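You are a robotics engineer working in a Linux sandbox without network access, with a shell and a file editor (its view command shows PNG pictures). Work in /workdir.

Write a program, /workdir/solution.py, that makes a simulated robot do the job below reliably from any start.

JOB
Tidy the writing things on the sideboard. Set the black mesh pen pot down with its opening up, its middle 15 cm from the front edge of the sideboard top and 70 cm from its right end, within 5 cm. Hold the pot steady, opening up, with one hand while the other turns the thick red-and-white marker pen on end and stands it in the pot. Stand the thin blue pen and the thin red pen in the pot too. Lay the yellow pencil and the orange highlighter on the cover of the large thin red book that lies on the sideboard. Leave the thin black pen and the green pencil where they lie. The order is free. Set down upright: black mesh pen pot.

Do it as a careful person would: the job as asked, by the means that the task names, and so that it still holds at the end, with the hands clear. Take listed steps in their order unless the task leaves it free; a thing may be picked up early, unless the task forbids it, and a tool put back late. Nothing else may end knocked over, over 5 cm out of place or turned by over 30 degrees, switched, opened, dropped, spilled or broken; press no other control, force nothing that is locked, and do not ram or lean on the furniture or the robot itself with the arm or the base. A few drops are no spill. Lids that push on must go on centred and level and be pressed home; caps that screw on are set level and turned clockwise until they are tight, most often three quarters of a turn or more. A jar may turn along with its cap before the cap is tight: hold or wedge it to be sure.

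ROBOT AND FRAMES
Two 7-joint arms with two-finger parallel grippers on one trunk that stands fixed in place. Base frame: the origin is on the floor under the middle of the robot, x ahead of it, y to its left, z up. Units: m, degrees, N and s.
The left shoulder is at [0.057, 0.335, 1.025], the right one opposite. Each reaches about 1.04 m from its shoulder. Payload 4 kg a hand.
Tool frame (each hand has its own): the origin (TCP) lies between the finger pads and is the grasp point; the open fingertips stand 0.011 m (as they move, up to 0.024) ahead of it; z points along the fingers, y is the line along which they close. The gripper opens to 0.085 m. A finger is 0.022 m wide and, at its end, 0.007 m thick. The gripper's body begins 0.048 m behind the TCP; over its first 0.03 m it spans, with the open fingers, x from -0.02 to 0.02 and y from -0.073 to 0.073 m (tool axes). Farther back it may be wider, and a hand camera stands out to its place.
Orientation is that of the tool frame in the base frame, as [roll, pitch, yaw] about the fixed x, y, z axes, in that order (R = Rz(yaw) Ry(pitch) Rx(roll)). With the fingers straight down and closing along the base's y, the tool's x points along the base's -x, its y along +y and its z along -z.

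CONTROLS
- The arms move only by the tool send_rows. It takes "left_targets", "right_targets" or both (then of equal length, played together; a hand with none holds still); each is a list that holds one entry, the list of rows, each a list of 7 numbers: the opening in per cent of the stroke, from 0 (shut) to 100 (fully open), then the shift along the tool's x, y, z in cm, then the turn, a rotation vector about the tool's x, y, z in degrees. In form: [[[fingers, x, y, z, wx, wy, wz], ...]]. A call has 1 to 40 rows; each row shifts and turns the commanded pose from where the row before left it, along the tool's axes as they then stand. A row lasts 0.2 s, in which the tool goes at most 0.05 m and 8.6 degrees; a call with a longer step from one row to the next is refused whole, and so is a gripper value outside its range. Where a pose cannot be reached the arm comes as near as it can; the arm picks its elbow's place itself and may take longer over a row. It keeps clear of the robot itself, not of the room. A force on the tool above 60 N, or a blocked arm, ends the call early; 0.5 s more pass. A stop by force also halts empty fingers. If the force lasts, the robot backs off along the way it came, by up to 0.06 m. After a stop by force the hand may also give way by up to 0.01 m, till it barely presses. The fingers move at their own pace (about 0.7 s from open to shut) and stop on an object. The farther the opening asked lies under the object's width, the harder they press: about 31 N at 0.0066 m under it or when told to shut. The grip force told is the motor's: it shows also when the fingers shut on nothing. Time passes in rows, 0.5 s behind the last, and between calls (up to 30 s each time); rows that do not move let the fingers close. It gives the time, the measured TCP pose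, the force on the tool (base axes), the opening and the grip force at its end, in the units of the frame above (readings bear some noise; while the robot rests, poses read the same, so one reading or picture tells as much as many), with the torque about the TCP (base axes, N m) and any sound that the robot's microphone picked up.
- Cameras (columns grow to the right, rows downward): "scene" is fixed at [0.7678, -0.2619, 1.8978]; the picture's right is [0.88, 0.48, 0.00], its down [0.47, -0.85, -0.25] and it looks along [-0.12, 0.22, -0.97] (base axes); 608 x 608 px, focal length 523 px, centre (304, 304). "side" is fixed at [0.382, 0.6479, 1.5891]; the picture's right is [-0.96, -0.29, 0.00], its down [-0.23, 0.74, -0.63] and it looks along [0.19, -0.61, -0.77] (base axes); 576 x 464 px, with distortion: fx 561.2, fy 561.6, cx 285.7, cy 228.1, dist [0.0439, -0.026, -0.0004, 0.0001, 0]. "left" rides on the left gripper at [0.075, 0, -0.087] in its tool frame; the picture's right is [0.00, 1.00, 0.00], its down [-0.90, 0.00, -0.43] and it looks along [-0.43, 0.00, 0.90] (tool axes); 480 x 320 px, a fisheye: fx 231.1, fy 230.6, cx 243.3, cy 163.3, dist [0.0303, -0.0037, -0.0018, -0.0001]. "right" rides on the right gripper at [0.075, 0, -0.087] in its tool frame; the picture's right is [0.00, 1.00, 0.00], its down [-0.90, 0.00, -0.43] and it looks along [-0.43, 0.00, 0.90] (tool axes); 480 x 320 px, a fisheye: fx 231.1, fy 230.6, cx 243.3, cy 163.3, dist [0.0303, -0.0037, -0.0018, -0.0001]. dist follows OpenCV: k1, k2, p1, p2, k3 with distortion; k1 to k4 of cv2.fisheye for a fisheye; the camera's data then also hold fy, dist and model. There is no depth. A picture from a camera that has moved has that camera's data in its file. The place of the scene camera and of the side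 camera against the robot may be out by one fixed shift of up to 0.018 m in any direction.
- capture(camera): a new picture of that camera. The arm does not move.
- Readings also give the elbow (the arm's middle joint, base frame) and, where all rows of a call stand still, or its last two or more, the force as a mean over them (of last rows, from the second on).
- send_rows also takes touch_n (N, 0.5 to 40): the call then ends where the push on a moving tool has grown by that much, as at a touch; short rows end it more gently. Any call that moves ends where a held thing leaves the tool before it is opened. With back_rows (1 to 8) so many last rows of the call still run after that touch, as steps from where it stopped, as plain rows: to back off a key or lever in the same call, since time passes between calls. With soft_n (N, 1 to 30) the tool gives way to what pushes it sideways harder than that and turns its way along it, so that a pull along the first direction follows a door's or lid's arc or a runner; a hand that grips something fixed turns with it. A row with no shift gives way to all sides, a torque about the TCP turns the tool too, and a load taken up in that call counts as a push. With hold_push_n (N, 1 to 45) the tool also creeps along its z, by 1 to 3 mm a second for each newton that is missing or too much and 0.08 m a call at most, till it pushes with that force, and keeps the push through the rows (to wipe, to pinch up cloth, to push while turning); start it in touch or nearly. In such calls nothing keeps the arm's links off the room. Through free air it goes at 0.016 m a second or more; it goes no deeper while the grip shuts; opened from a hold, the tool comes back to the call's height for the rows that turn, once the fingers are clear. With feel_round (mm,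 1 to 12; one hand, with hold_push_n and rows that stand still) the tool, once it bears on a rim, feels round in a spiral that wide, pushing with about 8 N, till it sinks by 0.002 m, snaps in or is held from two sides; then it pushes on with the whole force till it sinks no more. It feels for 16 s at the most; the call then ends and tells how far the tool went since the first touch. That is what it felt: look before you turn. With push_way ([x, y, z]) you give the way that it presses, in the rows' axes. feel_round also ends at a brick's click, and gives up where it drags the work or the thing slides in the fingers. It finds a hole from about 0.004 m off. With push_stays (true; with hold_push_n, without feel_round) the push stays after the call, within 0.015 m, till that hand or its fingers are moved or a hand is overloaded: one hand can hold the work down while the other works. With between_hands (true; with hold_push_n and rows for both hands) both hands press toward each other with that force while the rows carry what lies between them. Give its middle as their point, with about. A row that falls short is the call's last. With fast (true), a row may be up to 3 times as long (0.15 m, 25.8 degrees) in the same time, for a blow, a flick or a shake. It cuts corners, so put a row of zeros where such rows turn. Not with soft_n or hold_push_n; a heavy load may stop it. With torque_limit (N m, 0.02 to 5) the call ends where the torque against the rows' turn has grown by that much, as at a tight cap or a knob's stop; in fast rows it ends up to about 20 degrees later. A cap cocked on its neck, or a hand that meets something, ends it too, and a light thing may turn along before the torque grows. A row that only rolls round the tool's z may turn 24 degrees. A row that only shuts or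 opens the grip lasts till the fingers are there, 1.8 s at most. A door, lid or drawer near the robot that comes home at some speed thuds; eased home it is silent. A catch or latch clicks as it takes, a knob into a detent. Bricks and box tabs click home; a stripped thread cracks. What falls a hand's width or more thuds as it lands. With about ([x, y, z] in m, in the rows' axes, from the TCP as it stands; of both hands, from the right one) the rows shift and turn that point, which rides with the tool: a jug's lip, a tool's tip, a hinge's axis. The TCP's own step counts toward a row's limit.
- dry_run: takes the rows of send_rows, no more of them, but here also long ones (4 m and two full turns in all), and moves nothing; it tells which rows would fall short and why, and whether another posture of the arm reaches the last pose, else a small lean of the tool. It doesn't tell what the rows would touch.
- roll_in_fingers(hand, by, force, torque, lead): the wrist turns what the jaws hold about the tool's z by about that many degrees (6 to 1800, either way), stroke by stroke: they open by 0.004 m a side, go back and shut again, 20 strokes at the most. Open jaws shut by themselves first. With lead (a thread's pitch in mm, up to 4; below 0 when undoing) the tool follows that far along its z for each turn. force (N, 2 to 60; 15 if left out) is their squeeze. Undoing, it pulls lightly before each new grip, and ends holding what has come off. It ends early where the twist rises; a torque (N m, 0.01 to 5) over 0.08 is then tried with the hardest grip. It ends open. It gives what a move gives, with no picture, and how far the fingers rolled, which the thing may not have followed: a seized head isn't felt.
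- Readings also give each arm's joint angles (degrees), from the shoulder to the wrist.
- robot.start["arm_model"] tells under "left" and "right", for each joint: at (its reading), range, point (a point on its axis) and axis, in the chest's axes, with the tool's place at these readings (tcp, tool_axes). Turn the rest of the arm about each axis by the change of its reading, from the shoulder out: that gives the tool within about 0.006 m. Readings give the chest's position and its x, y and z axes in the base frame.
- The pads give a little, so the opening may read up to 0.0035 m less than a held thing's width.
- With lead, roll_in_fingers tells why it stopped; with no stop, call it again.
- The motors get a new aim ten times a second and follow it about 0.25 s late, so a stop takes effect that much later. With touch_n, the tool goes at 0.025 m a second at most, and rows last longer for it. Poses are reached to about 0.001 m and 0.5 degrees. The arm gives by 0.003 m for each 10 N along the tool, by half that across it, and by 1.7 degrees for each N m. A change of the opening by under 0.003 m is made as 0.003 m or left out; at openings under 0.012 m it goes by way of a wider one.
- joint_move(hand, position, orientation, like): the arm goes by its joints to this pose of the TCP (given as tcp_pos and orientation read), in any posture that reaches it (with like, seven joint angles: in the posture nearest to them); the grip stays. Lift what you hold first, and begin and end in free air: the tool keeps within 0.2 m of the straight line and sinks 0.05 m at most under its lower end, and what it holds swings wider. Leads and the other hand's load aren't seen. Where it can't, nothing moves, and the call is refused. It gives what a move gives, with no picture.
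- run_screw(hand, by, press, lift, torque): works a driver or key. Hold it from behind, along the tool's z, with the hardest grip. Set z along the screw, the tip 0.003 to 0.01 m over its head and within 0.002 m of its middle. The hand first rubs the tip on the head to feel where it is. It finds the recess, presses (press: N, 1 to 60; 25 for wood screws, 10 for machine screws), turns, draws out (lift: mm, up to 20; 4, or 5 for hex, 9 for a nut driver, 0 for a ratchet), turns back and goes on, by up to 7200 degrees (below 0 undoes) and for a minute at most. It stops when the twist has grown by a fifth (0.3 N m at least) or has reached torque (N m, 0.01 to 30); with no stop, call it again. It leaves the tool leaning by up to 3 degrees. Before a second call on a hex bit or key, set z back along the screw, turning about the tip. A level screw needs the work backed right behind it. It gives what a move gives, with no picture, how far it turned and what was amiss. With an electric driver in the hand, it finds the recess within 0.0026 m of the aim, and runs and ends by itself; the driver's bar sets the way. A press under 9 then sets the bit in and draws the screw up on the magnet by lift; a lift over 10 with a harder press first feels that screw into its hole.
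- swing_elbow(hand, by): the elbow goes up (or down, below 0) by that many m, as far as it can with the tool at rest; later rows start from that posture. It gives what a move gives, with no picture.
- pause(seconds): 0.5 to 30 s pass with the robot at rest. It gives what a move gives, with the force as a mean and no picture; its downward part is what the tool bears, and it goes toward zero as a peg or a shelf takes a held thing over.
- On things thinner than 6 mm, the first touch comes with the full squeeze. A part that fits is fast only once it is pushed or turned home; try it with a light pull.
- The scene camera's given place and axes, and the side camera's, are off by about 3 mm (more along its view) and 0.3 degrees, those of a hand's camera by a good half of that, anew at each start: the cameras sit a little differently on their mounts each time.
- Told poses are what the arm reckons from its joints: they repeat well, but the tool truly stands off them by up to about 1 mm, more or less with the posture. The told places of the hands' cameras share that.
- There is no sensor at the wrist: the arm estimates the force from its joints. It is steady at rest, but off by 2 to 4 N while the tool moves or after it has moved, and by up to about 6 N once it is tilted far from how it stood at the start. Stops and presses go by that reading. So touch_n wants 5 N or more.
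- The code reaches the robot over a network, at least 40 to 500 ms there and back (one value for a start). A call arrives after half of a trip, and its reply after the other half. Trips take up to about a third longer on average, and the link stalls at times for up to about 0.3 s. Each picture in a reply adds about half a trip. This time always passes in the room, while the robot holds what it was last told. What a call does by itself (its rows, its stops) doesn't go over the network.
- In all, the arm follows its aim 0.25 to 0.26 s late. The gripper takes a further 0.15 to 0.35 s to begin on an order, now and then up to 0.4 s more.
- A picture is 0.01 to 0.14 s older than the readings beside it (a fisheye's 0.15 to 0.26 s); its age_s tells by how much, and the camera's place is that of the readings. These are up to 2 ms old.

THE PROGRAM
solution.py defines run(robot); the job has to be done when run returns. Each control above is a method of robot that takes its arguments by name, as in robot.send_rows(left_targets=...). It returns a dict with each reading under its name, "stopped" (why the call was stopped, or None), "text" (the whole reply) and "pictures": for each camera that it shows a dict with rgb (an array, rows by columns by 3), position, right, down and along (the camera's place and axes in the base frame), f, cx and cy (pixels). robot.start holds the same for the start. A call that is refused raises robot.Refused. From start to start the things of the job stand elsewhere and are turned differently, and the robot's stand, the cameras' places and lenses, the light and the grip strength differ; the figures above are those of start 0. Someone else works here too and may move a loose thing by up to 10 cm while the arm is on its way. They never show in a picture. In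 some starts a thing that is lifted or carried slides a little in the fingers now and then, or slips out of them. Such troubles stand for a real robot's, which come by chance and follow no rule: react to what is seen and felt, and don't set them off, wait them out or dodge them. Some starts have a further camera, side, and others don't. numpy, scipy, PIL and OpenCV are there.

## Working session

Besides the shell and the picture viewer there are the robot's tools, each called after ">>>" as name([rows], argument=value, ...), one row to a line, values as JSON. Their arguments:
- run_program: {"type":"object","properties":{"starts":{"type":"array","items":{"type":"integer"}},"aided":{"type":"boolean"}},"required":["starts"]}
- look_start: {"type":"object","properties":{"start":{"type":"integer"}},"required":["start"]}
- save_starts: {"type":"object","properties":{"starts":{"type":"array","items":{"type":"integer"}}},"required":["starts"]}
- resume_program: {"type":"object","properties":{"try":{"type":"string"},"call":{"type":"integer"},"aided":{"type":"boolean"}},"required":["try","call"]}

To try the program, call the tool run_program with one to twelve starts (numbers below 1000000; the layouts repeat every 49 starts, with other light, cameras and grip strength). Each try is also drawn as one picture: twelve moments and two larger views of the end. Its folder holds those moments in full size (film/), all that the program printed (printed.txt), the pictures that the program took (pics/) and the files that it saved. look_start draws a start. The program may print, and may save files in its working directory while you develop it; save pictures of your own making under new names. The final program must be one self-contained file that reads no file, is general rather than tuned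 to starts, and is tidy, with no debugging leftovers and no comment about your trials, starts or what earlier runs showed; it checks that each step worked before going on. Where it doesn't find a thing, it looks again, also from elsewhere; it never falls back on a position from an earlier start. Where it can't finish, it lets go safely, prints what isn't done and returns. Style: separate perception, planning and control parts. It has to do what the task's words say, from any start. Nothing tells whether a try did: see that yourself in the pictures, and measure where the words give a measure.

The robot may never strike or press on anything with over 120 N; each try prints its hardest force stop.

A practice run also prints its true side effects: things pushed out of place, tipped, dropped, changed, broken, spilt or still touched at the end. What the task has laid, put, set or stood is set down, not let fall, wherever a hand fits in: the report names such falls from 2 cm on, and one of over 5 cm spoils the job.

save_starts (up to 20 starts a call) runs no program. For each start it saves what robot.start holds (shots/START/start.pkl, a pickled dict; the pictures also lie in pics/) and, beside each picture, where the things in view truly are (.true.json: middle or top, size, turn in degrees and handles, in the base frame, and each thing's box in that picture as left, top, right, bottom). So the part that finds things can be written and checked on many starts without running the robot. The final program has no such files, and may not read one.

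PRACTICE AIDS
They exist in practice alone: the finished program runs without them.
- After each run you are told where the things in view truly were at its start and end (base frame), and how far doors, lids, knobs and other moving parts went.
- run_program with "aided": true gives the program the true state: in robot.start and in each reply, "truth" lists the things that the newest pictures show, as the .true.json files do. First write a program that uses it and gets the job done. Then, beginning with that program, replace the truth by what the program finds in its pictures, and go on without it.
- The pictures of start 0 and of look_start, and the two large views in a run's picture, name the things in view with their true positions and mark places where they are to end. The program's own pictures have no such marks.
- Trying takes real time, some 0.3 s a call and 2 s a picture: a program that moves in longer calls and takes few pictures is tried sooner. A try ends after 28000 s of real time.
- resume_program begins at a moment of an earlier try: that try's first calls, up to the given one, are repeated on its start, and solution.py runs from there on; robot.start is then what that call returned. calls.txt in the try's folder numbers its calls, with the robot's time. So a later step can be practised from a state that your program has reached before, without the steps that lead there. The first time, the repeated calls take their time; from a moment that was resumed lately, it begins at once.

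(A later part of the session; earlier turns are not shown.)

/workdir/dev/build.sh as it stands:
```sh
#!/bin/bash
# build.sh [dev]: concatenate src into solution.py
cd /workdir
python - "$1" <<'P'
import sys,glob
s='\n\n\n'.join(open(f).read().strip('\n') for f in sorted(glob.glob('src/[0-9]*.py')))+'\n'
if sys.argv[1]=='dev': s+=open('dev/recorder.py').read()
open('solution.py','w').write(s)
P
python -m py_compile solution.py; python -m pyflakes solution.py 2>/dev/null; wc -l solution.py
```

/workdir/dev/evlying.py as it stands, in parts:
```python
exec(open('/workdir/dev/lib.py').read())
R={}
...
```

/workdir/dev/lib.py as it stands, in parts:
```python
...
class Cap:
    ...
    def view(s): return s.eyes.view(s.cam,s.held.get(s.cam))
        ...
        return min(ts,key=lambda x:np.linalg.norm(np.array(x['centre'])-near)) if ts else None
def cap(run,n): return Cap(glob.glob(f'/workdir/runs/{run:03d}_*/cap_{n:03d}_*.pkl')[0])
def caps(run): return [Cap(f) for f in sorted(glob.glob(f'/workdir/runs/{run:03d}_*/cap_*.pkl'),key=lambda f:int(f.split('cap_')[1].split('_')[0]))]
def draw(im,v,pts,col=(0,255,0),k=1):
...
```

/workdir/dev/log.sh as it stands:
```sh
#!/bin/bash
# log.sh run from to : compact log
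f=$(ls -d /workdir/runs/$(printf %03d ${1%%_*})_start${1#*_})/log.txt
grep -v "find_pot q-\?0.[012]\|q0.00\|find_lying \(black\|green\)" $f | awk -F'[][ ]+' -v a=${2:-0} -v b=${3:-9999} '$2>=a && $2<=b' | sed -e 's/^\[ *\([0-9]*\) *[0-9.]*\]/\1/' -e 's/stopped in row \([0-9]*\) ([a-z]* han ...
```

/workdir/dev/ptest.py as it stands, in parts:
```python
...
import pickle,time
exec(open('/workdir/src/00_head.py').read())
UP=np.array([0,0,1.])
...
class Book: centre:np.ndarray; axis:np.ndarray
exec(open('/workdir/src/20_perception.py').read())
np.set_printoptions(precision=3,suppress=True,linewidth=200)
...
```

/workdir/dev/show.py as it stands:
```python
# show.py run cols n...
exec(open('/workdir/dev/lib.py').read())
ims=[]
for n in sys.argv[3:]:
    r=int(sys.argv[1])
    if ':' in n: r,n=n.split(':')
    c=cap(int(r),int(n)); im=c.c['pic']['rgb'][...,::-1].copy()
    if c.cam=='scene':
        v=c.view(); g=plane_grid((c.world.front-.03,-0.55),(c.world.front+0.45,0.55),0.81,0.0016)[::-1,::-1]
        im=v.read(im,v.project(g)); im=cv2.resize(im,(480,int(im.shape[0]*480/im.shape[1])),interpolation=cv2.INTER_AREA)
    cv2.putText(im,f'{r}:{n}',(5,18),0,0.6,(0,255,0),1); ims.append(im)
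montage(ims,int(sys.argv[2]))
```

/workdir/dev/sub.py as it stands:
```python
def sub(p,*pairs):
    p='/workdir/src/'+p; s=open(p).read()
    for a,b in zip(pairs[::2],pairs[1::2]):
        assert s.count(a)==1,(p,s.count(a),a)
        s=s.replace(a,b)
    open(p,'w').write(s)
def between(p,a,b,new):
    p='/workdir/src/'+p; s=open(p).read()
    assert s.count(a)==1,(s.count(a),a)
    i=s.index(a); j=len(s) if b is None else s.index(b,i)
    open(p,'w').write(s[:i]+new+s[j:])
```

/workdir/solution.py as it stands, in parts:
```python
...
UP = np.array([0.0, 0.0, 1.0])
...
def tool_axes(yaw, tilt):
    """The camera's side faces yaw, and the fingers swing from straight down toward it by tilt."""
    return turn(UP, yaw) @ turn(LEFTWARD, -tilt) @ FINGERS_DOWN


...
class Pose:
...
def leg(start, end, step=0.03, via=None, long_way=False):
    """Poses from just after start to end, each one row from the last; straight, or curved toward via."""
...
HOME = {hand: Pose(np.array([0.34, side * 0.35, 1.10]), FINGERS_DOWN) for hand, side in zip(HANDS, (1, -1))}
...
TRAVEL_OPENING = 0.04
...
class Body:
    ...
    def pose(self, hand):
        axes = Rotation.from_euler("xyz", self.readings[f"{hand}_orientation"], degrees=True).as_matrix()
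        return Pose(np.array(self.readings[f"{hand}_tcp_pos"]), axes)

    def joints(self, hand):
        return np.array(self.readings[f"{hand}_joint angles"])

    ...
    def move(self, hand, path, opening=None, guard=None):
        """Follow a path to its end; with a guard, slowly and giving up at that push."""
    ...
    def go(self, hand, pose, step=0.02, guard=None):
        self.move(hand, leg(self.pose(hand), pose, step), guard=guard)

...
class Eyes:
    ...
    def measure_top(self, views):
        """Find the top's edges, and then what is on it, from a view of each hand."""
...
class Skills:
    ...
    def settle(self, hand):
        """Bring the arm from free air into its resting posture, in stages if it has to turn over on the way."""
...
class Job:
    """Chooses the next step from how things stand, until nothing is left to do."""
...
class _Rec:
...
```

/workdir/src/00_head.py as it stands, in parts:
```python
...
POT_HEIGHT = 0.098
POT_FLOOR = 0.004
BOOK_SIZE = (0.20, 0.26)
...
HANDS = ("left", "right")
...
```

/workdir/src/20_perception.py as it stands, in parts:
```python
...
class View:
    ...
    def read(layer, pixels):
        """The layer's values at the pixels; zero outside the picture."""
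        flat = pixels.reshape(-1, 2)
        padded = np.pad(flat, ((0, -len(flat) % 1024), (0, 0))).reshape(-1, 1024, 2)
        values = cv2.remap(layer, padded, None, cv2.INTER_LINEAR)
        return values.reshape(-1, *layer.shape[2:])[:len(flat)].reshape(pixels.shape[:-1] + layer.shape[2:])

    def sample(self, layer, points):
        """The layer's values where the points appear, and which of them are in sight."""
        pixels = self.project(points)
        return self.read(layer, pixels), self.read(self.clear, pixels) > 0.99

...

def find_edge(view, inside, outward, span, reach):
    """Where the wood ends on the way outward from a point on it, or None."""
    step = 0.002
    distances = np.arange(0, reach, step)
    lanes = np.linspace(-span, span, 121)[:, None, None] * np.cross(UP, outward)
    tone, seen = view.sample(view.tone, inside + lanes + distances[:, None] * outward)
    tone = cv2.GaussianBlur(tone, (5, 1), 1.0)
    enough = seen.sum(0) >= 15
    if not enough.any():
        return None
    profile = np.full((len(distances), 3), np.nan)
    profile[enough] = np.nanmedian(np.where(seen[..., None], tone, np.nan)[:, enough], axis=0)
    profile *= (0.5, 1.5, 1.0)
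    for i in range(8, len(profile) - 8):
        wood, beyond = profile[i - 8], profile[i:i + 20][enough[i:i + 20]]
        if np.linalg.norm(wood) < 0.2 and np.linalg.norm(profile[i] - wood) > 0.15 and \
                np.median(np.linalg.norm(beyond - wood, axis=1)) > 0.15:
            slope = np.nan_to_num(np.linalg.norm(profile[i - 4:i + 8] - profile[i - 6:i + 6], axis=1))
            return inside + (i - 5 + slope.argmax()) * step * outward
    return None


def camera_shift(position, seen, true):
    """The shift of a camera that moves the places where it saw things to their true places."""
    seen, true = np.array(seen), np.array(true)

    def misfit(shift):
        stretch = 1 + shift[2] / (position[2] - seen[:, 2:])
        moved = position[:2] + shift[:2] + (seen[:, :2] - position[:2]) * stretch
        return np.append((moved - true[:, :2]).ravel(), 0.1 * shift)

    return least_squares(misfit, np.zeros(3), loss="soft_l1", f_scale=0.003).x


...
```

```bash
cd /workdir && python - <<'P'
s=open('dev/lib.py').read()
s=s.replace("""def cap(run,n): return Cap(glob.glob(f'/workdir/runs/{run:03d}_*/cap_{n:03d}_*.pkl')[0])""","""def rdir(run):
    a=str(run).split('_'); return glob.glob(f'/workdir/runs/{int(a[0]):03d}_start'+(a[1] if len(a)>1 else '*'))[0]
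def cap(run,n): return Cap(glob.glob(f'{rdir(run)}/cap_{n:03d}_*.pkl')[0])""")
s=s.replace("glob.glob(f'/workdir/runs/{run:03d}_*/cap_*.pkl')","glob.glob(f'{rdir(run)}/cap_*.pkl')")
open('dev/lib.py','w').write(s)
s=open('dev/show.py').read()
s=s.replace("r=int(sys.argv[1])","r=sys.argv[1]").replace("cap(int(r),int(n))","cap(r,int(n))")
open('dev/show.py','w').write(s)
P
cat dev/evlying.py; cat dev/sub.py; cat runs/008_start1/log.txt | cut -c1-160; ls runs/008_start1; df -h . | tail -1
```

```text
exec(open('/workdir/dev/lib.py').read())
R={}
for run in sys.argv[1:]:
  for c in caps(int(run))[:90]:
    if c.world.book is None: continue
    v=c.view().hiding(c.world.tall_spheres())
    for n,last in c.world.lying.items():
        if n in('black pen','green pencil') or (c.cam!='scene' and not v.is_close(last.centre)): continue
        r,q=find_lying(v,c.world,n,last.centre)
        if r is None or q<ROD_FOUND: continue
        t=c.true(n,r.centre)
        if t is None: continue
        sh=v.share_seen(r.points(15))
        if sh<0.85: continue
        e=(r.centre-t['centre'])*1000; 
        R.setdefault((n,c.cam=='scene'),[]).append((e@r.axis,e@np.cross(UP,r.axis),wrapped(2*(bearing(r.axis)-t['yaw']))/2,q))
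for k,a in sorted(R.items()):
    a=np.array(a); print(k,len(a),'mean',a.mean(0),'sd',a.std(0),'max',np.abs(a).max(0)[:3],'minq %.2f'%a[:,3].min())
def sub(p,*pairs):
    p='/workdir/src/'+p; s=open(p).read()
    for a,b in zip(pairs[::2],pairs[1::2]):
        assert s.count(a)==1,(p,s.count(a),a)
        s=s.replace(a,b)
    open(p,'w').write(s)
def between(p,a,b,new):
    p='/workdir/src/'+p; s=open(p).read()
    assert s.count(a)==1,(s.count(a),a)
    i=s.index(a); j=len(s) if b is None else s.index(b,i)
    open(p,'w').write(s[:i]+new+s[j:])
[  0    0.0] > survey 
[  1    0.0] l joint_move  [0.34 0.35 1.1 ] w 0.0853 F [0.4, 2.2, -1.0] q [ -5  -4  -1 100   0  84   4] 
[  2    7.5] r joint_move  [ 0.34  -0.35   1.099] w 0.0853 F [2.0, 0.0, 0.0] q [ -5  -4   0 101   0  83   5] 
[  3   15.2] l 8  [0.55 0.35 1.12] w 0.0404 F [1.5, 2.0, 0.1] q [-4 10 -1 85 -1 65  3] 
[  4   17.6] capture left
[  5   17.6] l 8  [0.34  0.351 1.099] w 0.0404 F [2.3, -0.8, -1.0] q [ -5  -5   0 101   0  83   5] 
[  6   20.1] r 8  [ 0.55 -0.35  1.12] w 0.04 F [0.4, -0.8, -1.6] q [-4 10 -1 85 -1 65  4] 
[  7   22.3] capture right
[  8   22.3] r 8  [ 0.339 -0.35   1.099] w 0.04 F [1.9, -0.5, 0.0] q [ -5  -5   0 101   0  83   4] 
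[  8   24.9]     find_edge [-1. -0. -0.] [0.431 0.175 0.8  ]
[  8   24.9]     find_edge [-1. -0. -0.] [ 0.432 -0.174  0.8  ]
[  8   24.9]     find_edge [1. 0. 0.] [0.851 0.175 0.8  ]
[  8   24.9]     find_edge [1. 0. 0.] [ 0.738 -0.174  0.8  ]
[  9   24.9] l 9  [0.6   0.349 1.12 ] w 0.0404 F [2.0, 0.4, -1.4] q [-3 17 -1 76  0 67  3] 
[ 10   27.3] capture left
[ 11   27.3] l 9  [0.339 0.35  1.099] w 0.0404 F [1.4, -0.2, -0.1] q [ -5  -5   0 101   0  83   5] 
[ 12   30.0] r 9  [ 0.6   -0.35   1.121] w 0.04 F [0.3, -0.3, -1.0] q [-5 17 -4 76  0 67  2] 
[ 13   32.5] capture right
[ 14   32.5] r 9  [ 0.339 -0.351  1.1  ] w 0.04 F [0.9, -0.3, -0.1] q [ -7  -4  -3 101   0  84   5] 
[ 14   35.2]     find_edge [-1. -0. -0.] [0.429 0.174 0.8  ]
[ 14   35.2]     find_edge [-1. -0. -0.] [ 0.433 -0.175  0.8  ]
[ 14   35.2]     find_edge [1. 0. 0.] [0.851 0.174 0.8  ]
[ 14   35.2]     find_edge [1. 0. 0.] [ 0.733 -0.175  0.8  ]
[ 15   35.2] l 6  [0.511 0.35  1.121] w 0.0404 F [1.5, 1.4, -1.7] q [-4  5 -1 91 -1 64  4] 
[ 16   37.1] capture left
[ 17   37.1] l 6  [0.339 0.349 1.1  ] w 0.0404 F [1.1, -0.2, -1.0] q [ -5  -5   0 101   0  83   4] 
[ 18   39.2] r 6  [ 0.51  -0.349  1.121] w 0.04 F [0.8, -1.0, -0.2] q [-6  5 -3 91 -1 64  4] 
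[ 19   41.3] capture right
[ 20   41.3] r 6  [ 0.339 -0.35   1.099] w 0.04 F [1.7, -0.5, -0.1] q [ -7  -5  -2 101   0  83   5] 
[ 20   43.4]     find_edge [-1. -0. -0.] [0.43  0.175 0.8  ]
[ 20   43.4]     find_edge [-1. -0. -0.] [ 0.428 -0.174  0.8  ]
[ 20   43.4]     find_edge [1. 0. 0.] [0.855 0.175 0.8  ]
[ 20   43.4]     find_edge [1. 0. 0.] [ 0.736 -0.174  0.8  ]
[ 20   43.4] < SETBACK survey the edges of the sideboard are not found
calls.txt
cap_004_left.pkl
cap_007_right.pkl
cap_010_left.pkl
cap_013_right.pkl
cap_016_left.pkl
cap_019_right.pkl
film
film.png
log.txt
pics
printed.txt
solution.py
/dev/vda        252G  2.0G   80G   3% /
```

```bash
cd /workdir && export OMP_NUM_THREADS=1 && python dev/show.py 8_1 2 4 7 && python - <<'P'
import cv2
im=cv2.imread('/workdir/dev/m0.png'); cv2.imwrite('/workdir/dev/m0.png',cv2.resize(im,None,fx=1.6,fy=1.6,interpolation=cv2.INTER_CUBIC))
P
dev/log.sh 8_0 185 260 | grep -v "^[0-9]* [lr] " | head -90
```

```text
185 feel short -0.3
188 > stand left 
191 capture left
191 find_book [ 0.679 -0.351 0.822] b94 err[-1 -1 5] Tyaw-66 Ttilt90
191 find_pot q0.56 [0.628 0.072 0.8 ] err[0 1 0] Tyaw-105 Ttilt0
191 find_held q0.52 moved 1 red pen [0.542 0.139 0.986] b170 d-59 err[1 1 2] Tyaw173 Ttilt60 prior err[1 1 2] Tyaw173 Ttilt60
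191 find_standing q0.45 marker [0.613 0.057 0.87 ] b-140 d77 err[-1 2 -1] Tyaw-148 Ttilt102
191 find_standing q0.55 blue pen [0.631 0.062 0.864] b-100 d58 err[-1 -2 1] Tyaw-101 Ttilt94
196 capture left
196 find_held q0.51 moved 2 red pen [0.63 0.079 0.991] b146 d-83 err[0 1 4] Tyaw160 Ttilt84 prior err[0 1 3] Tyaw160 Ttilt84
198 > insert left 
200 feel short 3.3
201 capture left
201 find_pot q0.31 [0.628 0.073 0.8 ] err[0 2 0] Tyaw-105 Ttilt0
201 find_held q0.50 moved 4 red pen [0.62 0.087 0.879] b146 d-82 err[-1 2 4] Tyaw161 Ttilt84 prior err[1 1 3] Tyaw161 Ttilt84
204 capture left
204 find_pot q0.60 [0.628 0.072 0.8 ] err[0 1 0] Tyaw-105 Ttilt0
204 find_standing q0.75 red pen [0.621 0.086 0.866] b150 d61 err[-16 7 3] Tyaw155 Ttilt61
204 find_standing q0.40 marker [0.61 0.052 0.871] b148 d81 err[-4 -3 0] Tyaw-148 Ttilt102
204 find_standing q0.52 blue pen [0.636 0.1 0.874] b124 d81 err[-1 21 11] Tyaw155 Ttilt61
207 capture scene
207 find_book [ 0.679 -0.355 0.822] b94 err[-1 -5 5] Tyaw-66 Ttilt90
207 find_pot q0.62 [0.627 0.07 0.8 ] err[-1 -1 0] Tyaw-105 Ttilt0
207 L yellow pencil q0.72 seen1.0 [ 0.647 -0.364 0.826] b-80 d0 err[ -1 -11 0] Tyaw-80 Ttilt18
207 L highlighter q0.84 seen1.0 [ 0.706 -0.328 0.831] b-88 d0 err[-1 -4 1] Tyaw-88 Ttilt0
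207 > shift_aside blue pen inf 
207 > shift_aside red pen inf 
207 > shift_aside marker inf 
207 > inspect 
209 capture left
209 find_pot q0.73 [0.629 0.072 0.8 ] err[1 1 0] Tyaw-105 Ttilt0
209 L marker q0.35 seen0.5 [ 0.889 -0.381 0.808] b-112 d0 err[ 275 -436 -62] Tyaw-148 Ttilt102
209 L blue pen q0.25 seen0.1 [ 0.425 -0.014 0.805] b-131 d0 err[-209 -77 -58] Tyaw-101 Ttilt90
209 L red pen q0.35 seen0.2 [0.575 0.015 0.805] b-124 d0 err[-59 -48 -58] Tyaw-101 Ttilt90
209 L highlighter q0.29 seen0.8 [ 0.709 -0.325 0.831] b-85 d0 err[ 2 -1 1] Tyaw-88 Ttilt0
209 find_standing q0.32 marker [0.608 0.058 0.87 ] b-76 d78 err[-6 3 -1] Tyaw-148 Ttilt102
209 find_standing q0.28 blue pen [0.632 0.054 0.869] b-86 d66 err[-2 -9 6] Tyaw-101 Ttilt90
209 find_standing q0.64 red pen [0.639 0.076 0.863] b161 d-57 err[ 2 -3 0] Tyaw155 Ttilt61
212 capture right
212 find_pot q0.32 [0.628 0.068 0.8 ] err[ 0 -3 0] Tyaw-105 Ttilt0
212 L marker q0.46 seen0.7 [ 0.897 -0.537 0.808] b93 d0 err[ 283 -592 -62] Tyaw-148 Ttilt102
212 L blue pen q0.26 seen0.3 [ 0.411 -0.317 0.805] b-175 d0 err[-223 -380 -58] Tyaw-101 Ttilt90
212 L red pen q0.26 seen0.5 [ 0.575 -0.411 0.824] b-127 d-15 err[ -59 -474 -39] Tyaw-101 Ttilt90
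212 L yellow pencil q0.92 seen1.0 [ 0.647 -0.358 0.826] b99 d0 err[-1 -5 0] Tyaw-80 Ttilt18
212 L highlighter q0.92 seen1.0 [ 0.706 -0.323 0.831] b-87 d0 err[-1 1 1] Tyaw-88 Ttilt0
214 capture scene
214 find_pot q0.63 [0.627 0.07 0.8 ] err[-1 -1 0] Tyaw-105 Ttilt0
214 L marker q0.26 seen0.4 [ 0.905 -0.548 0.808] b-89 d0 err[ 291 -603 -62] Tyaw-148 Ttilt102
214 L yellow pencil q0.73 seen1.0 [ 0.646 -0.364 0.826] b100 d0 err[ -2 -11 0] Tyaw-80 Ttilt18
214 L highlighter q0.84 seen1.0 [ 0.706 -0.328 0.831] b-88 d0 err[-1 -4 1] Tyaw-88 Ttilt0
214 > stand_marker marker 4.2 
214 > shift_aside marker 4.2 
214 > stand_marker marker inf 
214 > shift_aside marker inf 
214 > shift_aside blue pen inf 
214 > shift_aside red pen inf 
214 > shift_aside marker inf 
214 > inspect 
216 capture left
216 find_pot q0.75 [0.628 0.072 0.8 ] err[0 1 0] Tyaw-105 Ttilt0
216 L marker q0.36 seen0.4 [ 0.891 -0.387 0.808] b-109 d0 err[ 277 -442 -62] Tyaw-148 Ttilt102
216 L blue pen q0.25 seen0.1 [ 0.436 -0.024 0.805] b-120 d0 err[-198 -87 -58] Tyaw-101 Ttilt90
216 L red pen q0.38 seen0.2 [0.567 0.017 0.805] b-114 d0 err[-67 -46 -58] Tyaw-101 Ttilt90
216 L highlighter q0.30 seen0.8 [ 0.709 -0.326 0.831] b-85 d0 err[ 2 -2 1] Tyaw-88 Ttilt0
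216 find_standing q0.27 blue pen [0.632 0.053 0.869] b-83 d67 err[ -2 -10 6] Tyaw-101 Ttilt90
216 find_standing q0.65 red pen [0.638 0.076 0.863] b161 d-57 err[ 1 -3 0] Tyaw155 Ttilt61
220 capture right
220 find_book [ 0.679 -0.351 0.822] b94 err[-1 -1 5] Tyaw-66 Ttilt90
220 find_pot q0.33 [0.628 0.069 0.8 ] err[ 0 -2 0] Tyaw-105 Ttilt0
220 L marker q0.47 seen0.7 [ 0.898 -0.547 0.808] b93 d0 err[ 284 -602 -62] Tyaw-148 Ttilt102
220 L blue pen q0.25 seen0.2 [ 0.413 -0.316 0.805] b-178 d0 err[-221 -379 -58] Tyaw-101 Ttilt90
220 L red pen q0.29 seen0.2 [ 0.547 -0.286 0.819] b139 d-11 err[ -87 -349 -44] Tyaw-101 Ttilt90
220 L yellow pencil q0.93 seen1.0 [ 0.647 -0.357 0.826] b-81 d0 err[-1 -4 0] Tyaw-80 Ttilt18
220 L highlighter q0.92 seen1.0 [ 0.706 -0.323 0.831] b-87 d0 err[-1 1 1] Tyaw-88 Ttilt0
```

View /workdir/dev/m0.png

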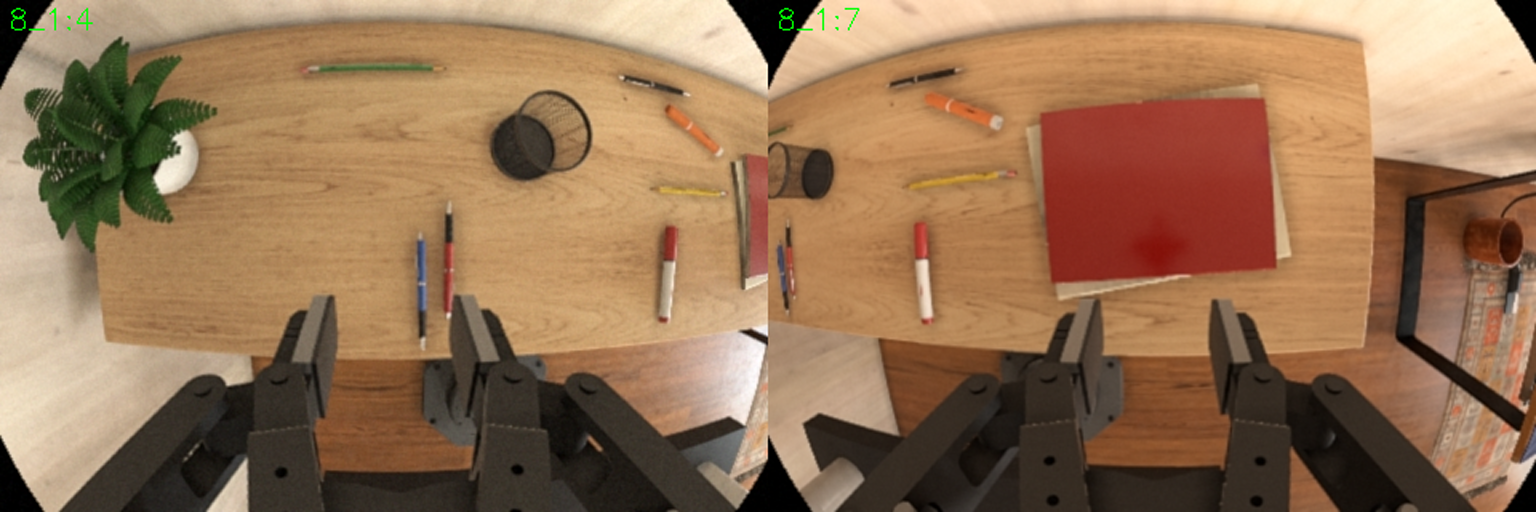

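```bash
cd /workdir && export OMP_NUM_THREADS=1 && python - <<'P'
exec(open('dev/sub.py').read())
between('20_perception.py','def find_edge(','def camera_shift(','''def find_edge(view, inside, outward, span, reach):
    """Where the wood ends, in most of the lanes that lead outward from around a point on it; or None."""
    step, gap = 0.002, 8
    lanes = np.linspace(-span, span, 121)[:, None, None] * np.cross(UP, outward)
    tone, seen = view.sample(view.tone, inside + lanes + np.arange(0, reach, step)[:, None] * outward)
    tone = cv2.GaussianBlur(tone, (5, 5), 1.0) * (0.5, 1.5, 1.0)
    for i in range(gap, tone.shape[1] - 2 * gap):
        usable = seen[:, i - gap:i + gap].all(1) & (np.linalg.norm(tone[:, i - gap], axis=1) < 0.22)
        if usable.sum() < 15:
            continue
        stretch = tone[usable, i - gap:i + gap]
        change = np.linalg.norm(stretch[:, gap:] - stretch[:, :1], axis=2)
        if np.percentile(np.median(change, axis=1), 25) > 0.13 and np.median(change[:, 0]) > 0.13:
            profile = np.median(stretch, axis=0)
            slope = np.linalg.norm(profile[2:] - profile[:-2], axis=1)
            return inside + (i - gap + 1 + slope.argmax()) * step * outward
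    return None


''')
sub('00_head.py','POT_FLOOR = 0.004','POT_FLOOR = 0.006')
P
cat > dev/survey_only.py <<'P'


def run(robot):
    robot = _Rec(robot)
    job = Job(robot)
    sk = job.skills
    for hand in HANDS:
        sk.settle(hand)
    for hand in HANDS:
        lookout = Pose(np.array([0.55, HOME[hand].position[1], 1.12]), tool_axes(0, 20))
        sk.body.move(hand, leg(sk.body.pose(hand), lookout), TRAVEL_OPENING)
        sk.eyes.view(hand)
        sk.body.go(hand, HOME[hand], 0.03)
    sk.eyes.view("scene")
    print([np.round(sk.body.joints(h)).astype(int).tolist() for h in HANDS])
P
dev/build.sh dev && cat dev/survey_only.py >> solution.py && python - <<'P'
exec(open('/workdir/dev/lib.py').read())
for r in ('8_0','8_1'):
    cs=caps(r)[:2]
    views={c.cam:c.view() for c in cs}
    e=cs[0].eyes
    print(e.measure_top(views), e.world.front,e.world.back,e.world.right,e.world.left,[t for t in cs[0].truth if 'top' in t['name']])
P
```

```text
1892 solution.py
True 0.4776 0.9006000000000001 -0.6288 0.764 [{'name': 'sideboard top', 'top': [0.688, 0.07, 0.8], 'size': [1.34, 0.408], 'yaw': -90.0}]
True 0.4310500000000001 0.8500500000000001 -0.6309 0.7686999999999999 [{'name': 'sideboard top', 'top': [0.638, 0.07, 0.8], 'size': [1.34, 0.408], 'yaw': -90.0}]
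```

>>> run_program(starts=[2,3,4,5,6,7,8,9,10,11,12,13], aided=true)

```text
start 2: the program ran to its end; ended at 24 s after 9 calls; force stops 0; side effects: none; picture: runs/009_start2/film.png
truly, at the start (base frame, m): pen pot middle [0.707, 0.174, 0.849], turned -19.0 degrees; sideboard top top [0.688, 0.07, 0.8], turned -90.0 degrees; marker pen middle [0.58, -0.04, 0.809], turned 0.0 degrees; pen middle [0.575, 0.336, 0.805], turned -168.0 degrees; pen middle [0.6, 0.28, 0.805], turned 0.0 degrees; pencil middle [0.67, -0.159, 0.804], turned 173.0 degrees; paperback middle [0.68, -0.35, 0.817], turned -63.0 degrees; highlighter middle [0.756, -0.046, 0.808], turned -50.0 degrees
truly, at the end (base frame, m): pen pot middle [0.707, 0.174, 0.849], turned -19.0 degrees; sideboard top top [0.688, 0.07, 0.8], turned -90.0 degrees; marker pen middle [0.58, -0.04, 0.809], turned 0.0 degrees; pen middle [0.575, 0.336, 0.805], turned -168.0 degrees; pen middle [0.6, 0.28, 0.805], turned 0.0 degrees; pencil middle [0.67, -0.159, 0.804], turned 173.0 degrees; paperback middle [0.68, -0.35, 0.817], turned -63.0 degrees; highlighter middle [0.756, -0.046, 0.808], turned -50.0 degrees; paperback middle [0.68, -0.35, 0.806], turned 76.0 degrees
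[[-7, -5, -2, 101, 0, 83, 4], [-4, -5, 0, 101, 0, 83, 5]]

start 3: the program ran to its end; ended at 26 s after 9 calls; force stops 0; side effects: none; picture: runs/009_start3/film.png
truly, at the start (base frame, m): pen pot middle [0.708, 0.176, 0.849], turned -3.0 degrees; sideboard top top [0.688, 0.02, 0.8], turned -90.0 degrees; marker pen middle [0.568, -0.094, 0.809], turned -37.0 degrees; pen middle [0.57, 0.3, 0.805], turned 0.0 degrees; pen middle [0.604, 0.209, 0.805], turned 124.0 degrees; pencil middle [0.687, -0.132, 0.804], turned -94.0 degrees; paperback middle [0.68, -0.4, 0.817], turned -63.0 degrees; highlighter middle [0.774, -0.074, 0.808], turned 107.0 degrees
truly, at the end (base frame, m): pen pot middle [0.708, 0.176, 0.849], turned -3.0 degrees; sideboard top top [0.688, 0.02, 0.8], turned -90.0 degrees; marker pen middle [0.568, -0.094, 0.809], turned -37.0 degrees; pen middle [0.57, 0.3, 0.805], turned 0.0 degrees; pen middle [0.604, 0.209, 0.805], turned 124.0 degrees; pencil middle [0.687, -0.132, 0.804], turned -94.0 degrees; paperback middle [0.68, -0.4, 0.817], turned -63.0 degrees; highlighter middle [0.774, -0.074, 0.808], turned 107.0 degrees
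[[-4, -4, 0, 101, 0, 83, 4], [-10, -4, -6, 101, 0, 83, 5]]

start 4: the program ran to its end; ended at 28 s after 9 calls; force stops 0; side effects: none; picture: runs/009_start4/film.png
truly, at the start (base frame, m): pen pot middle [0.766, 0.164, 0.849], turned 21.0 degrees; sideboard top top [0.738, 0.02, 0.8], turned -90.0 degrees; marker pen middle [0.672, -0.103, 0.809], turned 10.0 degrees; pen middle [0.62, 0.288, 0.805], turned 0.0 degrees; pen middle [0.643, 0.194, 0.805], turned -138.0 degrees; pencil middle [0.601, -0.212, 0.804], turned -6.0 degrees; paperback middle [0.73, -0.4, 0.817], turned -63.0 degrees; highlighter middle [0.883, 0.091, 0.808], turned -38.0 degrees
truly, at the end (base frame, m): pen pot middle [0.766, 0.164, 0.849], turned 21.0 degrees; sideboard top top [0.738, 0.02, 0.8], turned -90.0 degrees; marker pen middle [0.672, -0.103, 0.809], turned 10.0 degrees; pen middle [0.62, 0.288, 0.805], turned 0.0 degrees; pen middle [0.643, 0.194, 0.805], turned -138.0 degrees; pencil middle [0.601, -0.212, 0.804], turned -6.0 degrees; paperback middle [0.73, -0.4, 0.817], turned -63.0 degrees; highlighter middle [0.883, 0.091, 0.808], turned -38.0 degrees
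[[-8, -4, -3, 101, 0, 83, 4], [-7, -5, -2, 101, 0, 83, 5]]

start 5: the program ran to its end; ended at 27 s after 9 calls; force stops 0; side effects: none; picture: runs/009_start5/film.png
truly, at the start (base frame, m): pen pot middle [0.72, 0.18, 0.849], turned -90.0 degrees; sideboard top top [0.688, 0.07, 0.8], turned -90.0 degrees; marker pen middle [0.568, -0.028, 0.809], turned -29.0 degrees; pen middle [0.57, 0.35, 0.805], turned 0.0 degrees; pen middle [0.589, 0.276, 0.805], turned -9.0 degrees; pencil middle [0.497, -0.218, 0.804], turned 87.0 degrees; paperback middle [0.68, -0.35, 0.817], turned -63.0 degrees; highlighter middle [0.761, -0.042, 0.808], turned -177.0 degrees
truly, at the end (base frame, m): pen pot middle [0.72, 0.18, 0.849], turned -90.0 degrees; sideboard top top [0.688, 0.07, 0.8], turned -90.0 degrees; marker pen middle [0.568, -0.028, 0.809], turned -29.0 degrees; pen middle [0.57, 0.35, 0.805], turned 0.0 degrees; pen middle [0.589, 0.276, 0.805], turned -9.0 degrees; pencil middle [0.497, -0.218, 0.804], turned 87.0 degrees; paperback middle [0.68, -0.35, 0.817], turned -63.0 degrees; highlighter middle [0.761, -0.042, 0.808], turned -177.0 degrees; paperback middle [0.68, -0.35, 0.806], turned 76.0 degrees
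[[-10, -4, -6, 100, 0, 84, 5], [-6, -5, -2, 101, 0, 83, 4]]

start 6: the program ran to its end; ended at 26 s after 9 calls; force stops 0; side effects: none; picture: runs/009_start6/film.png
truly, at the start (base frame, m): pen pot middle [0.72, 0.18, 0.849], turned -90.0 degrees; sideboard top top [0.688, 0.07, 0.8], turned -90.0 degrees; marker pen middle [0.564, -0.021, 0.809], turned -163.0 degrees; pen middle [0.57, 0.35, 0.805], turned 0.0 degrees; pen middle [0.6, 0.28, 0.805], turned 0.0 degrees; pencil middle [0.565, -0.164, 0.804], turned -2.0 degrees; paperback middle [0.68, -0.35, 0.817], turned -63.0 degrees; highlighter middle [0.706, -0.116, 0.808], turned -74.0 degrees; paperback middle [0.68, -0.35, 0.806], turned 76.0 degrees
truly, at the end (base frame, m): pen pot middle [0.72, 0.18, 0.849], turned -90.0 degrees; sideboard top top [0.688, 0.07, 0.8], turned -90.0 degrees; marker pen middle [0.564, -0.021, 0.809], turned -163.0 degrees; pen middle [0.57, 0.35, 0.805], turned 0.0 degrees; pen middle [0.6, 0.28, 0.805], turned 0.0 degrees; pencil middle [0.565, -0.164, 0.804], turned -2.0 degrees; paperback middle [0.68, -0.35, 0.817], turned -63.0 degrees; highlighter middle [0.706, -0.116, 0.808], turned -74.0 degrees; paperback middle [0.68, -0.35, 0.806], turned 76.0 degrees
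[[-7, -5, -3, 101, 0, 83, 5], [-5, -5, -1, 101, 0, 83, 5]]

start 7: the program ran to its end; ended at 26 s after 9 calls; force stops 0; side effects: none; picture: runs/009_start7/film.png
truly, at the start (base frame, m): pen pot middle [0.777, 0.161, 0.849], turned 3.0 degrees; sideboard top top [0.738, 0.02, 0.8], turned -90.0 degrees; marker pen middle [0.639, -0.09, 0.809], turned 0.0 degrees; pen middle [0.629, 0.318, 0.805], turned -39.0 degrees; pen middle [0.646, 0.196, 0.805], turned -31.0 degrees; pencil middle [0.563, -0.288, 0.804], turned -102.0 degrees; paperback middle [0.73, -0.4, 0.817], turned -63.0 degrees; highlighter middle [0.858, 0.079, 0.808], turned 95.0 degrees
truly, at the end (base frame, m): pen pot middle [0.777, 0.161, 0.849], turned 3.0 degrees; sideboard top top [0.738, 0.02, 0.8], turned -90.0 degrees; marker pen middle [0.639, -0.09, 0.809], turned 0.0 degrees; pen middle [0.629, 0.318, 0.805], turned -39.0 degrees; pen middle [0.646, 0.196, 0.805], turned -31.0 degrees; pencil middle [0.563, -0.288, 0.804], turned -102.0 degrees; paperback middle [0.73, -0.4, 0.817], turned -63.0 degrees; highlighter middle [0.858, 0.079, 0.808], turned 95.0 degrees
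[[-6, -4, -1, 101, 0, 83, 5], [-5, -5, 0, 101, 0, 83, 5]]

start 8: the program ran to its end; ended at 26 s after 9 calls; force stops 0; side effects: none; picture: runs/009_start8/film.png
truly, at the start (base frame, m): pen pot middle [0.702, 0.18, 0.849], turned -90.0 degrees; sideboard top top [0.688, 0.07, 0.8], turned -90.0 degrees; marker pen middle [0.562, -0.04, 0.809], turned 0.0 degrees; pen middle [0.552, 0.35, 0.805], turned 0.0 degrees; pen middle [0.582, 0.247, 0.805], turned -7.0 degrees; pencil middle [0.556, -0.098, 0.804], turned 176.0 degrees; paperback middle [0.68, -0.35, 0.817], turned -63.0 degrees; highlighter middle [0.532, 0.048, 0.808], turned -104.0 degrees
truly, at the end (base frame, m): pen pot middle [0.702, 0.18, 0.849], turned -90.0 degrees; sideboard top top [0.688, 0.07, 0.8], turned -90.0 degrees; marker pen middle [0.562, -0.04, 0.809], turned 0.0 degrees; pen middle [0.552, 0.35, 0.805], turned 0.0 degrees; pen middle [0.582, 0.247, 0.805], turned -7.0 degrees; pencil middle [0.556, -0.098, 0.804], turned 176.0 degrees; paperback middle [0.68, -0.35, 0.817], turned -63.0 degrees; highlighter middle [0.532, 0.048, 0.808], turned -104.0 degrees; paperback middle [0.68, -0.35, 0.806], turned 76.0 degrees
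[[-7, -4, -2, 101, 0, 83, 5], [-6, -5, -2, 101, 0, 83, 5]]

start 9: the program ran to its end; ended at 25 s after 9 calls; force stops 0; side effects: none; picture: runs/009_start9/film.png
truly, at the start (base frame, m): pen pot middle [0.772, 0.202, 0.849], turned -141.0 degrees; sideboard top top [0.738, 0.07, 0.8], turned -90.0 degrees; marker pen middle [0.63, -0.04, 0.809], turned 0.0 degrees; pen middle [0.615, 0.367, 0.805], turned -153.0 degrees; pen middle [0.65, 0.28, 0.805], turned 0.0 degrees; pencil middle [0.65, -0.12, 0.804], turned 0.0 degrees; paperback middle [0.73, -0.35, 0.817], turned -63.0 degrees; highlighter middle [0.598, -0.154, 0.808], turned -9.0 degrees
truly, at the end (base frame, m): pen pot middle [0.772, 0.202, 0.849], turned -141.0 degrees; sideboard top top [0.738, 0.07, 0.8], turned -90.0 degrees; marker pen middle [0.63, -0.04, 0.809], turned 0.0 degrees; pen middle [0.615, 0.367, 0.805], turned -153.0 degrees; pen middle [0.65, 0.28, 0.805], turned 0.0 degrees; pencil middle [0.65, -0.12, 0.804], turned 0.0 degrees; paperback middle [0.73, -0.35, 0.817], turned -63.0 degrees; highlighter middle [0.598, -0.154, 0.808], turned -9.0 degrees
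[[-9, -4, -4, 101, 0, 84, 5], [-8, -5, -3, 101, 0, 83, 5]]

start 10: the program ran to its end; ended at 25 s after 9 calls; force stops 0; side effects: none; picture: runs/009_start10/film.png
truly, at the start (base frame, m): pen pot middle [0.76, 0.19, 0.849], turned -22.0 degrees; sideboard top top [0.738, 0.07, 0.8], turned -90.0 degrees; marker pen middle [0.607, -0.04, 0.809], turned -5.0 degrees; pen middle [0.626, 0.401, 0.805], turned 110.0 degrees; pen middle [0.65, 0.28, 0.805], turned 0.0 degrees; pencil middle [0.767, -0.15, 0.804], turned -165.0 degrees; paperback middle [0.73, -0.35, 0.817], turned -63.0 degrees; highlighter middle [0.815, 0.056, 0.808], turned -90.0 degrees
truly, at the end (base frame, m): pen pot middle [0.76, 0.19, 0.849], turned -22.0 degrees; sideboard top top [0.738, 0.07, 0.8], turned -90.0 degrees; marker pen middle [0.607, -0.04, 0.809], turned -5.0 degrees; pen middle [0.626, 0.401, 0.805], turned 110.0 degrees; pen middle [0.65, 0.28, 0.805], turned 0.0 degrees; pencil middle [0.767, -0.15, 0.804], turned -165.0 degrees; paperback middle [0.73, -0.35, 0.817], turned -63.0 degrees; highlighter middle [0.815, 0.056, 0.808], turned -90.0 degrees
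[[-4, -4, 0, 101, 0, 84, 4], [-4, -5, 0, 101, 0, 83, 4]]

start 11: the program ran to its end; ended at 27 s after 9 calls; force stops 0; side effects: none; picture: runs/009_start11/film.png
truly, at the start (base frame, m): pen pot middle [0.73, 0.169, 0.849], turned -176.0 degrees; sideboard top top [0.688, 0.02, 0.8], turned -90.0 degrees; marker pen middle [0.58, -0.09, 0.809], turned 0.0 degrees; pen middle [0.57, 0.3, 0.805], turned 0.0 degrees; pen middle [0.59, 0.232, 0.805], turned -140.0 degrees; pencil middle [0.6, -0.17, 0.804], turned 0.0 degrees; paperback middle [0.68, -0.4, 0.817], turned -63.0 degrees; highlighter middle [0.853, -0.247, 0.808], turned 88.0 degrees; paperback middle [0.68, -0.4, 0.806], turned 76.0 degrees
truly, at the end (base frame, m): pen pot middle [0.73, 0.169, 0.849], turned -176.0 degrees; sideboard top top [0.688, 0.02, 0.8], turned -90.0 degrees; marker pen middle [0.58, -0.09, 0.809], turned 0.0 degrees; pen middle [0.57, 0.3, 0.805], turned 0.0 degrees; pen middle [0.59, 0.232, 0.805], turned -140.0 degrees; pencil middle [0.6, -0.17, 0.804], turned 0.0 degrees; paperback middle [0.68, -0.4, 0.817], turned -63.0 degrees; highlighter middle [0.853, -0.247, 0.808], turned 88.0 degrees
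[[-7, -4, -3, 101, 0, 84, 5], [-8, -5, -3, 101, 0, 83, 5]]

start 12: the program ran to its end; ended at 27 s after 9 calls; force stops 0; side effects: none; picture: runs/009_start12/film.png
truly, at the start (base frame, m): pen pot middle [0.705, 0.234, 0.849], turned 83.0 degrees; sideboard top top [0.638, 0.07, 0.8], turned -90.0 degrees; marker pen middle [0.547, -0.04, 0.809], turned 0.0 degrees; pen middle [0.537, 0.35, 0.805], turned 0.0 degrees; pen middle [0.551, 0.251, 0.805], turned -90.0 degrees; pencil middle [0.69, -0.154, 0.804], turned -177.0 degrees; paperback middle [0.63, -0.35, 0.817], turned -63.0 degrees; highlighter middle [0.592, -0.102, 0.808], turned -18.0 degrees
truly, at the end (base frame, m): pen pot middle [0.705, 0.234, 0.849], turned 83.0 degrees; sideboard top top [0.638, 0.07, 0.8], turned -90.0 degrees; marker pen middle [0.547, -0.04, 0.809], turned 0.0 degrees; pen middle [0.537, 0.35, 0.805], turned 0.0 degrees; pen middle [0.551, 0.251, 0.805], turned -90.0 degrees; pencil middle [0.69, -0.154, 0.804], turned -177.0 degrees; paperback middle [0.63, -0.35, 0.817], turned -63.0 degrees; highlighter middle [0.592, -0.102, 0.808], turned -18.0 degrees; paperback middle [0.63, -0.35, 0.806], turned 76.0 degrees
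[[-7, -4, -2, 101, 0, 84, 5], [-4, -5, 0, 102, 0, 83, 4]]

start 13: the program ran to its end; ended at 28 s after 9 calls; force stops 0; side effects: none; picture: runs/009_start13/film.png
truly, at the start (base frame, m): pen pot middle [0.703, 0.18, 0.849], turned -90.0 degrees; sideboard top top [0.688, 0.07, 0.8], turned -90.0 degrees; marker pen middle [0.564, -0.032, 0.809], turned 148.0 degrees; pen middle [0.553, 0.35, 0.805], turned 0.0 degrees; pen middle [0.583, 0.28, 0.805], turned 0.0 degrees; pencil middle [0.698, -0.094, 0.804], turned 108.0 degrees; paperback middle [0.68, -0.35, 0.817], turned -63.0 degrees; highlighter middle [0.802, 0.135, 0.808], turned 61.0 degrees; paperback middle [0.68, -0.35, 0.806], turned 76.0 degrees
truly, at the end (base frame, m): pen pot middle [0.703, 0.18, 0.849], turned -90.0 degrees; sideboard top top [0.688, 0.07, 0.8], turned -90.0 degrees; marker pen middle [0.564, -0.032, 0.809], turned 148.0 degrees; pen middle [0.553, 0.35, 0.805], turned 0.0 degrees; pen middle [0.583, 0.28, 0.805], turned 0.0 degrees; pencil middle [0.698, -0.094, 0.804], turned 108.0 degrees; paperback middle [0.68, -0.35, 0.817], turned -63.0 degrees; highlighter middle [0.802, 0.135, 0.808], turned 61.0 degrees; paperback middle [0.68, -0.35, 0.806], turned 76.0 degrees
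[[-7, -4, -2, 101, 0, 84, 5], [-4, -5, 0, 102, 0, 83, 4]]
```

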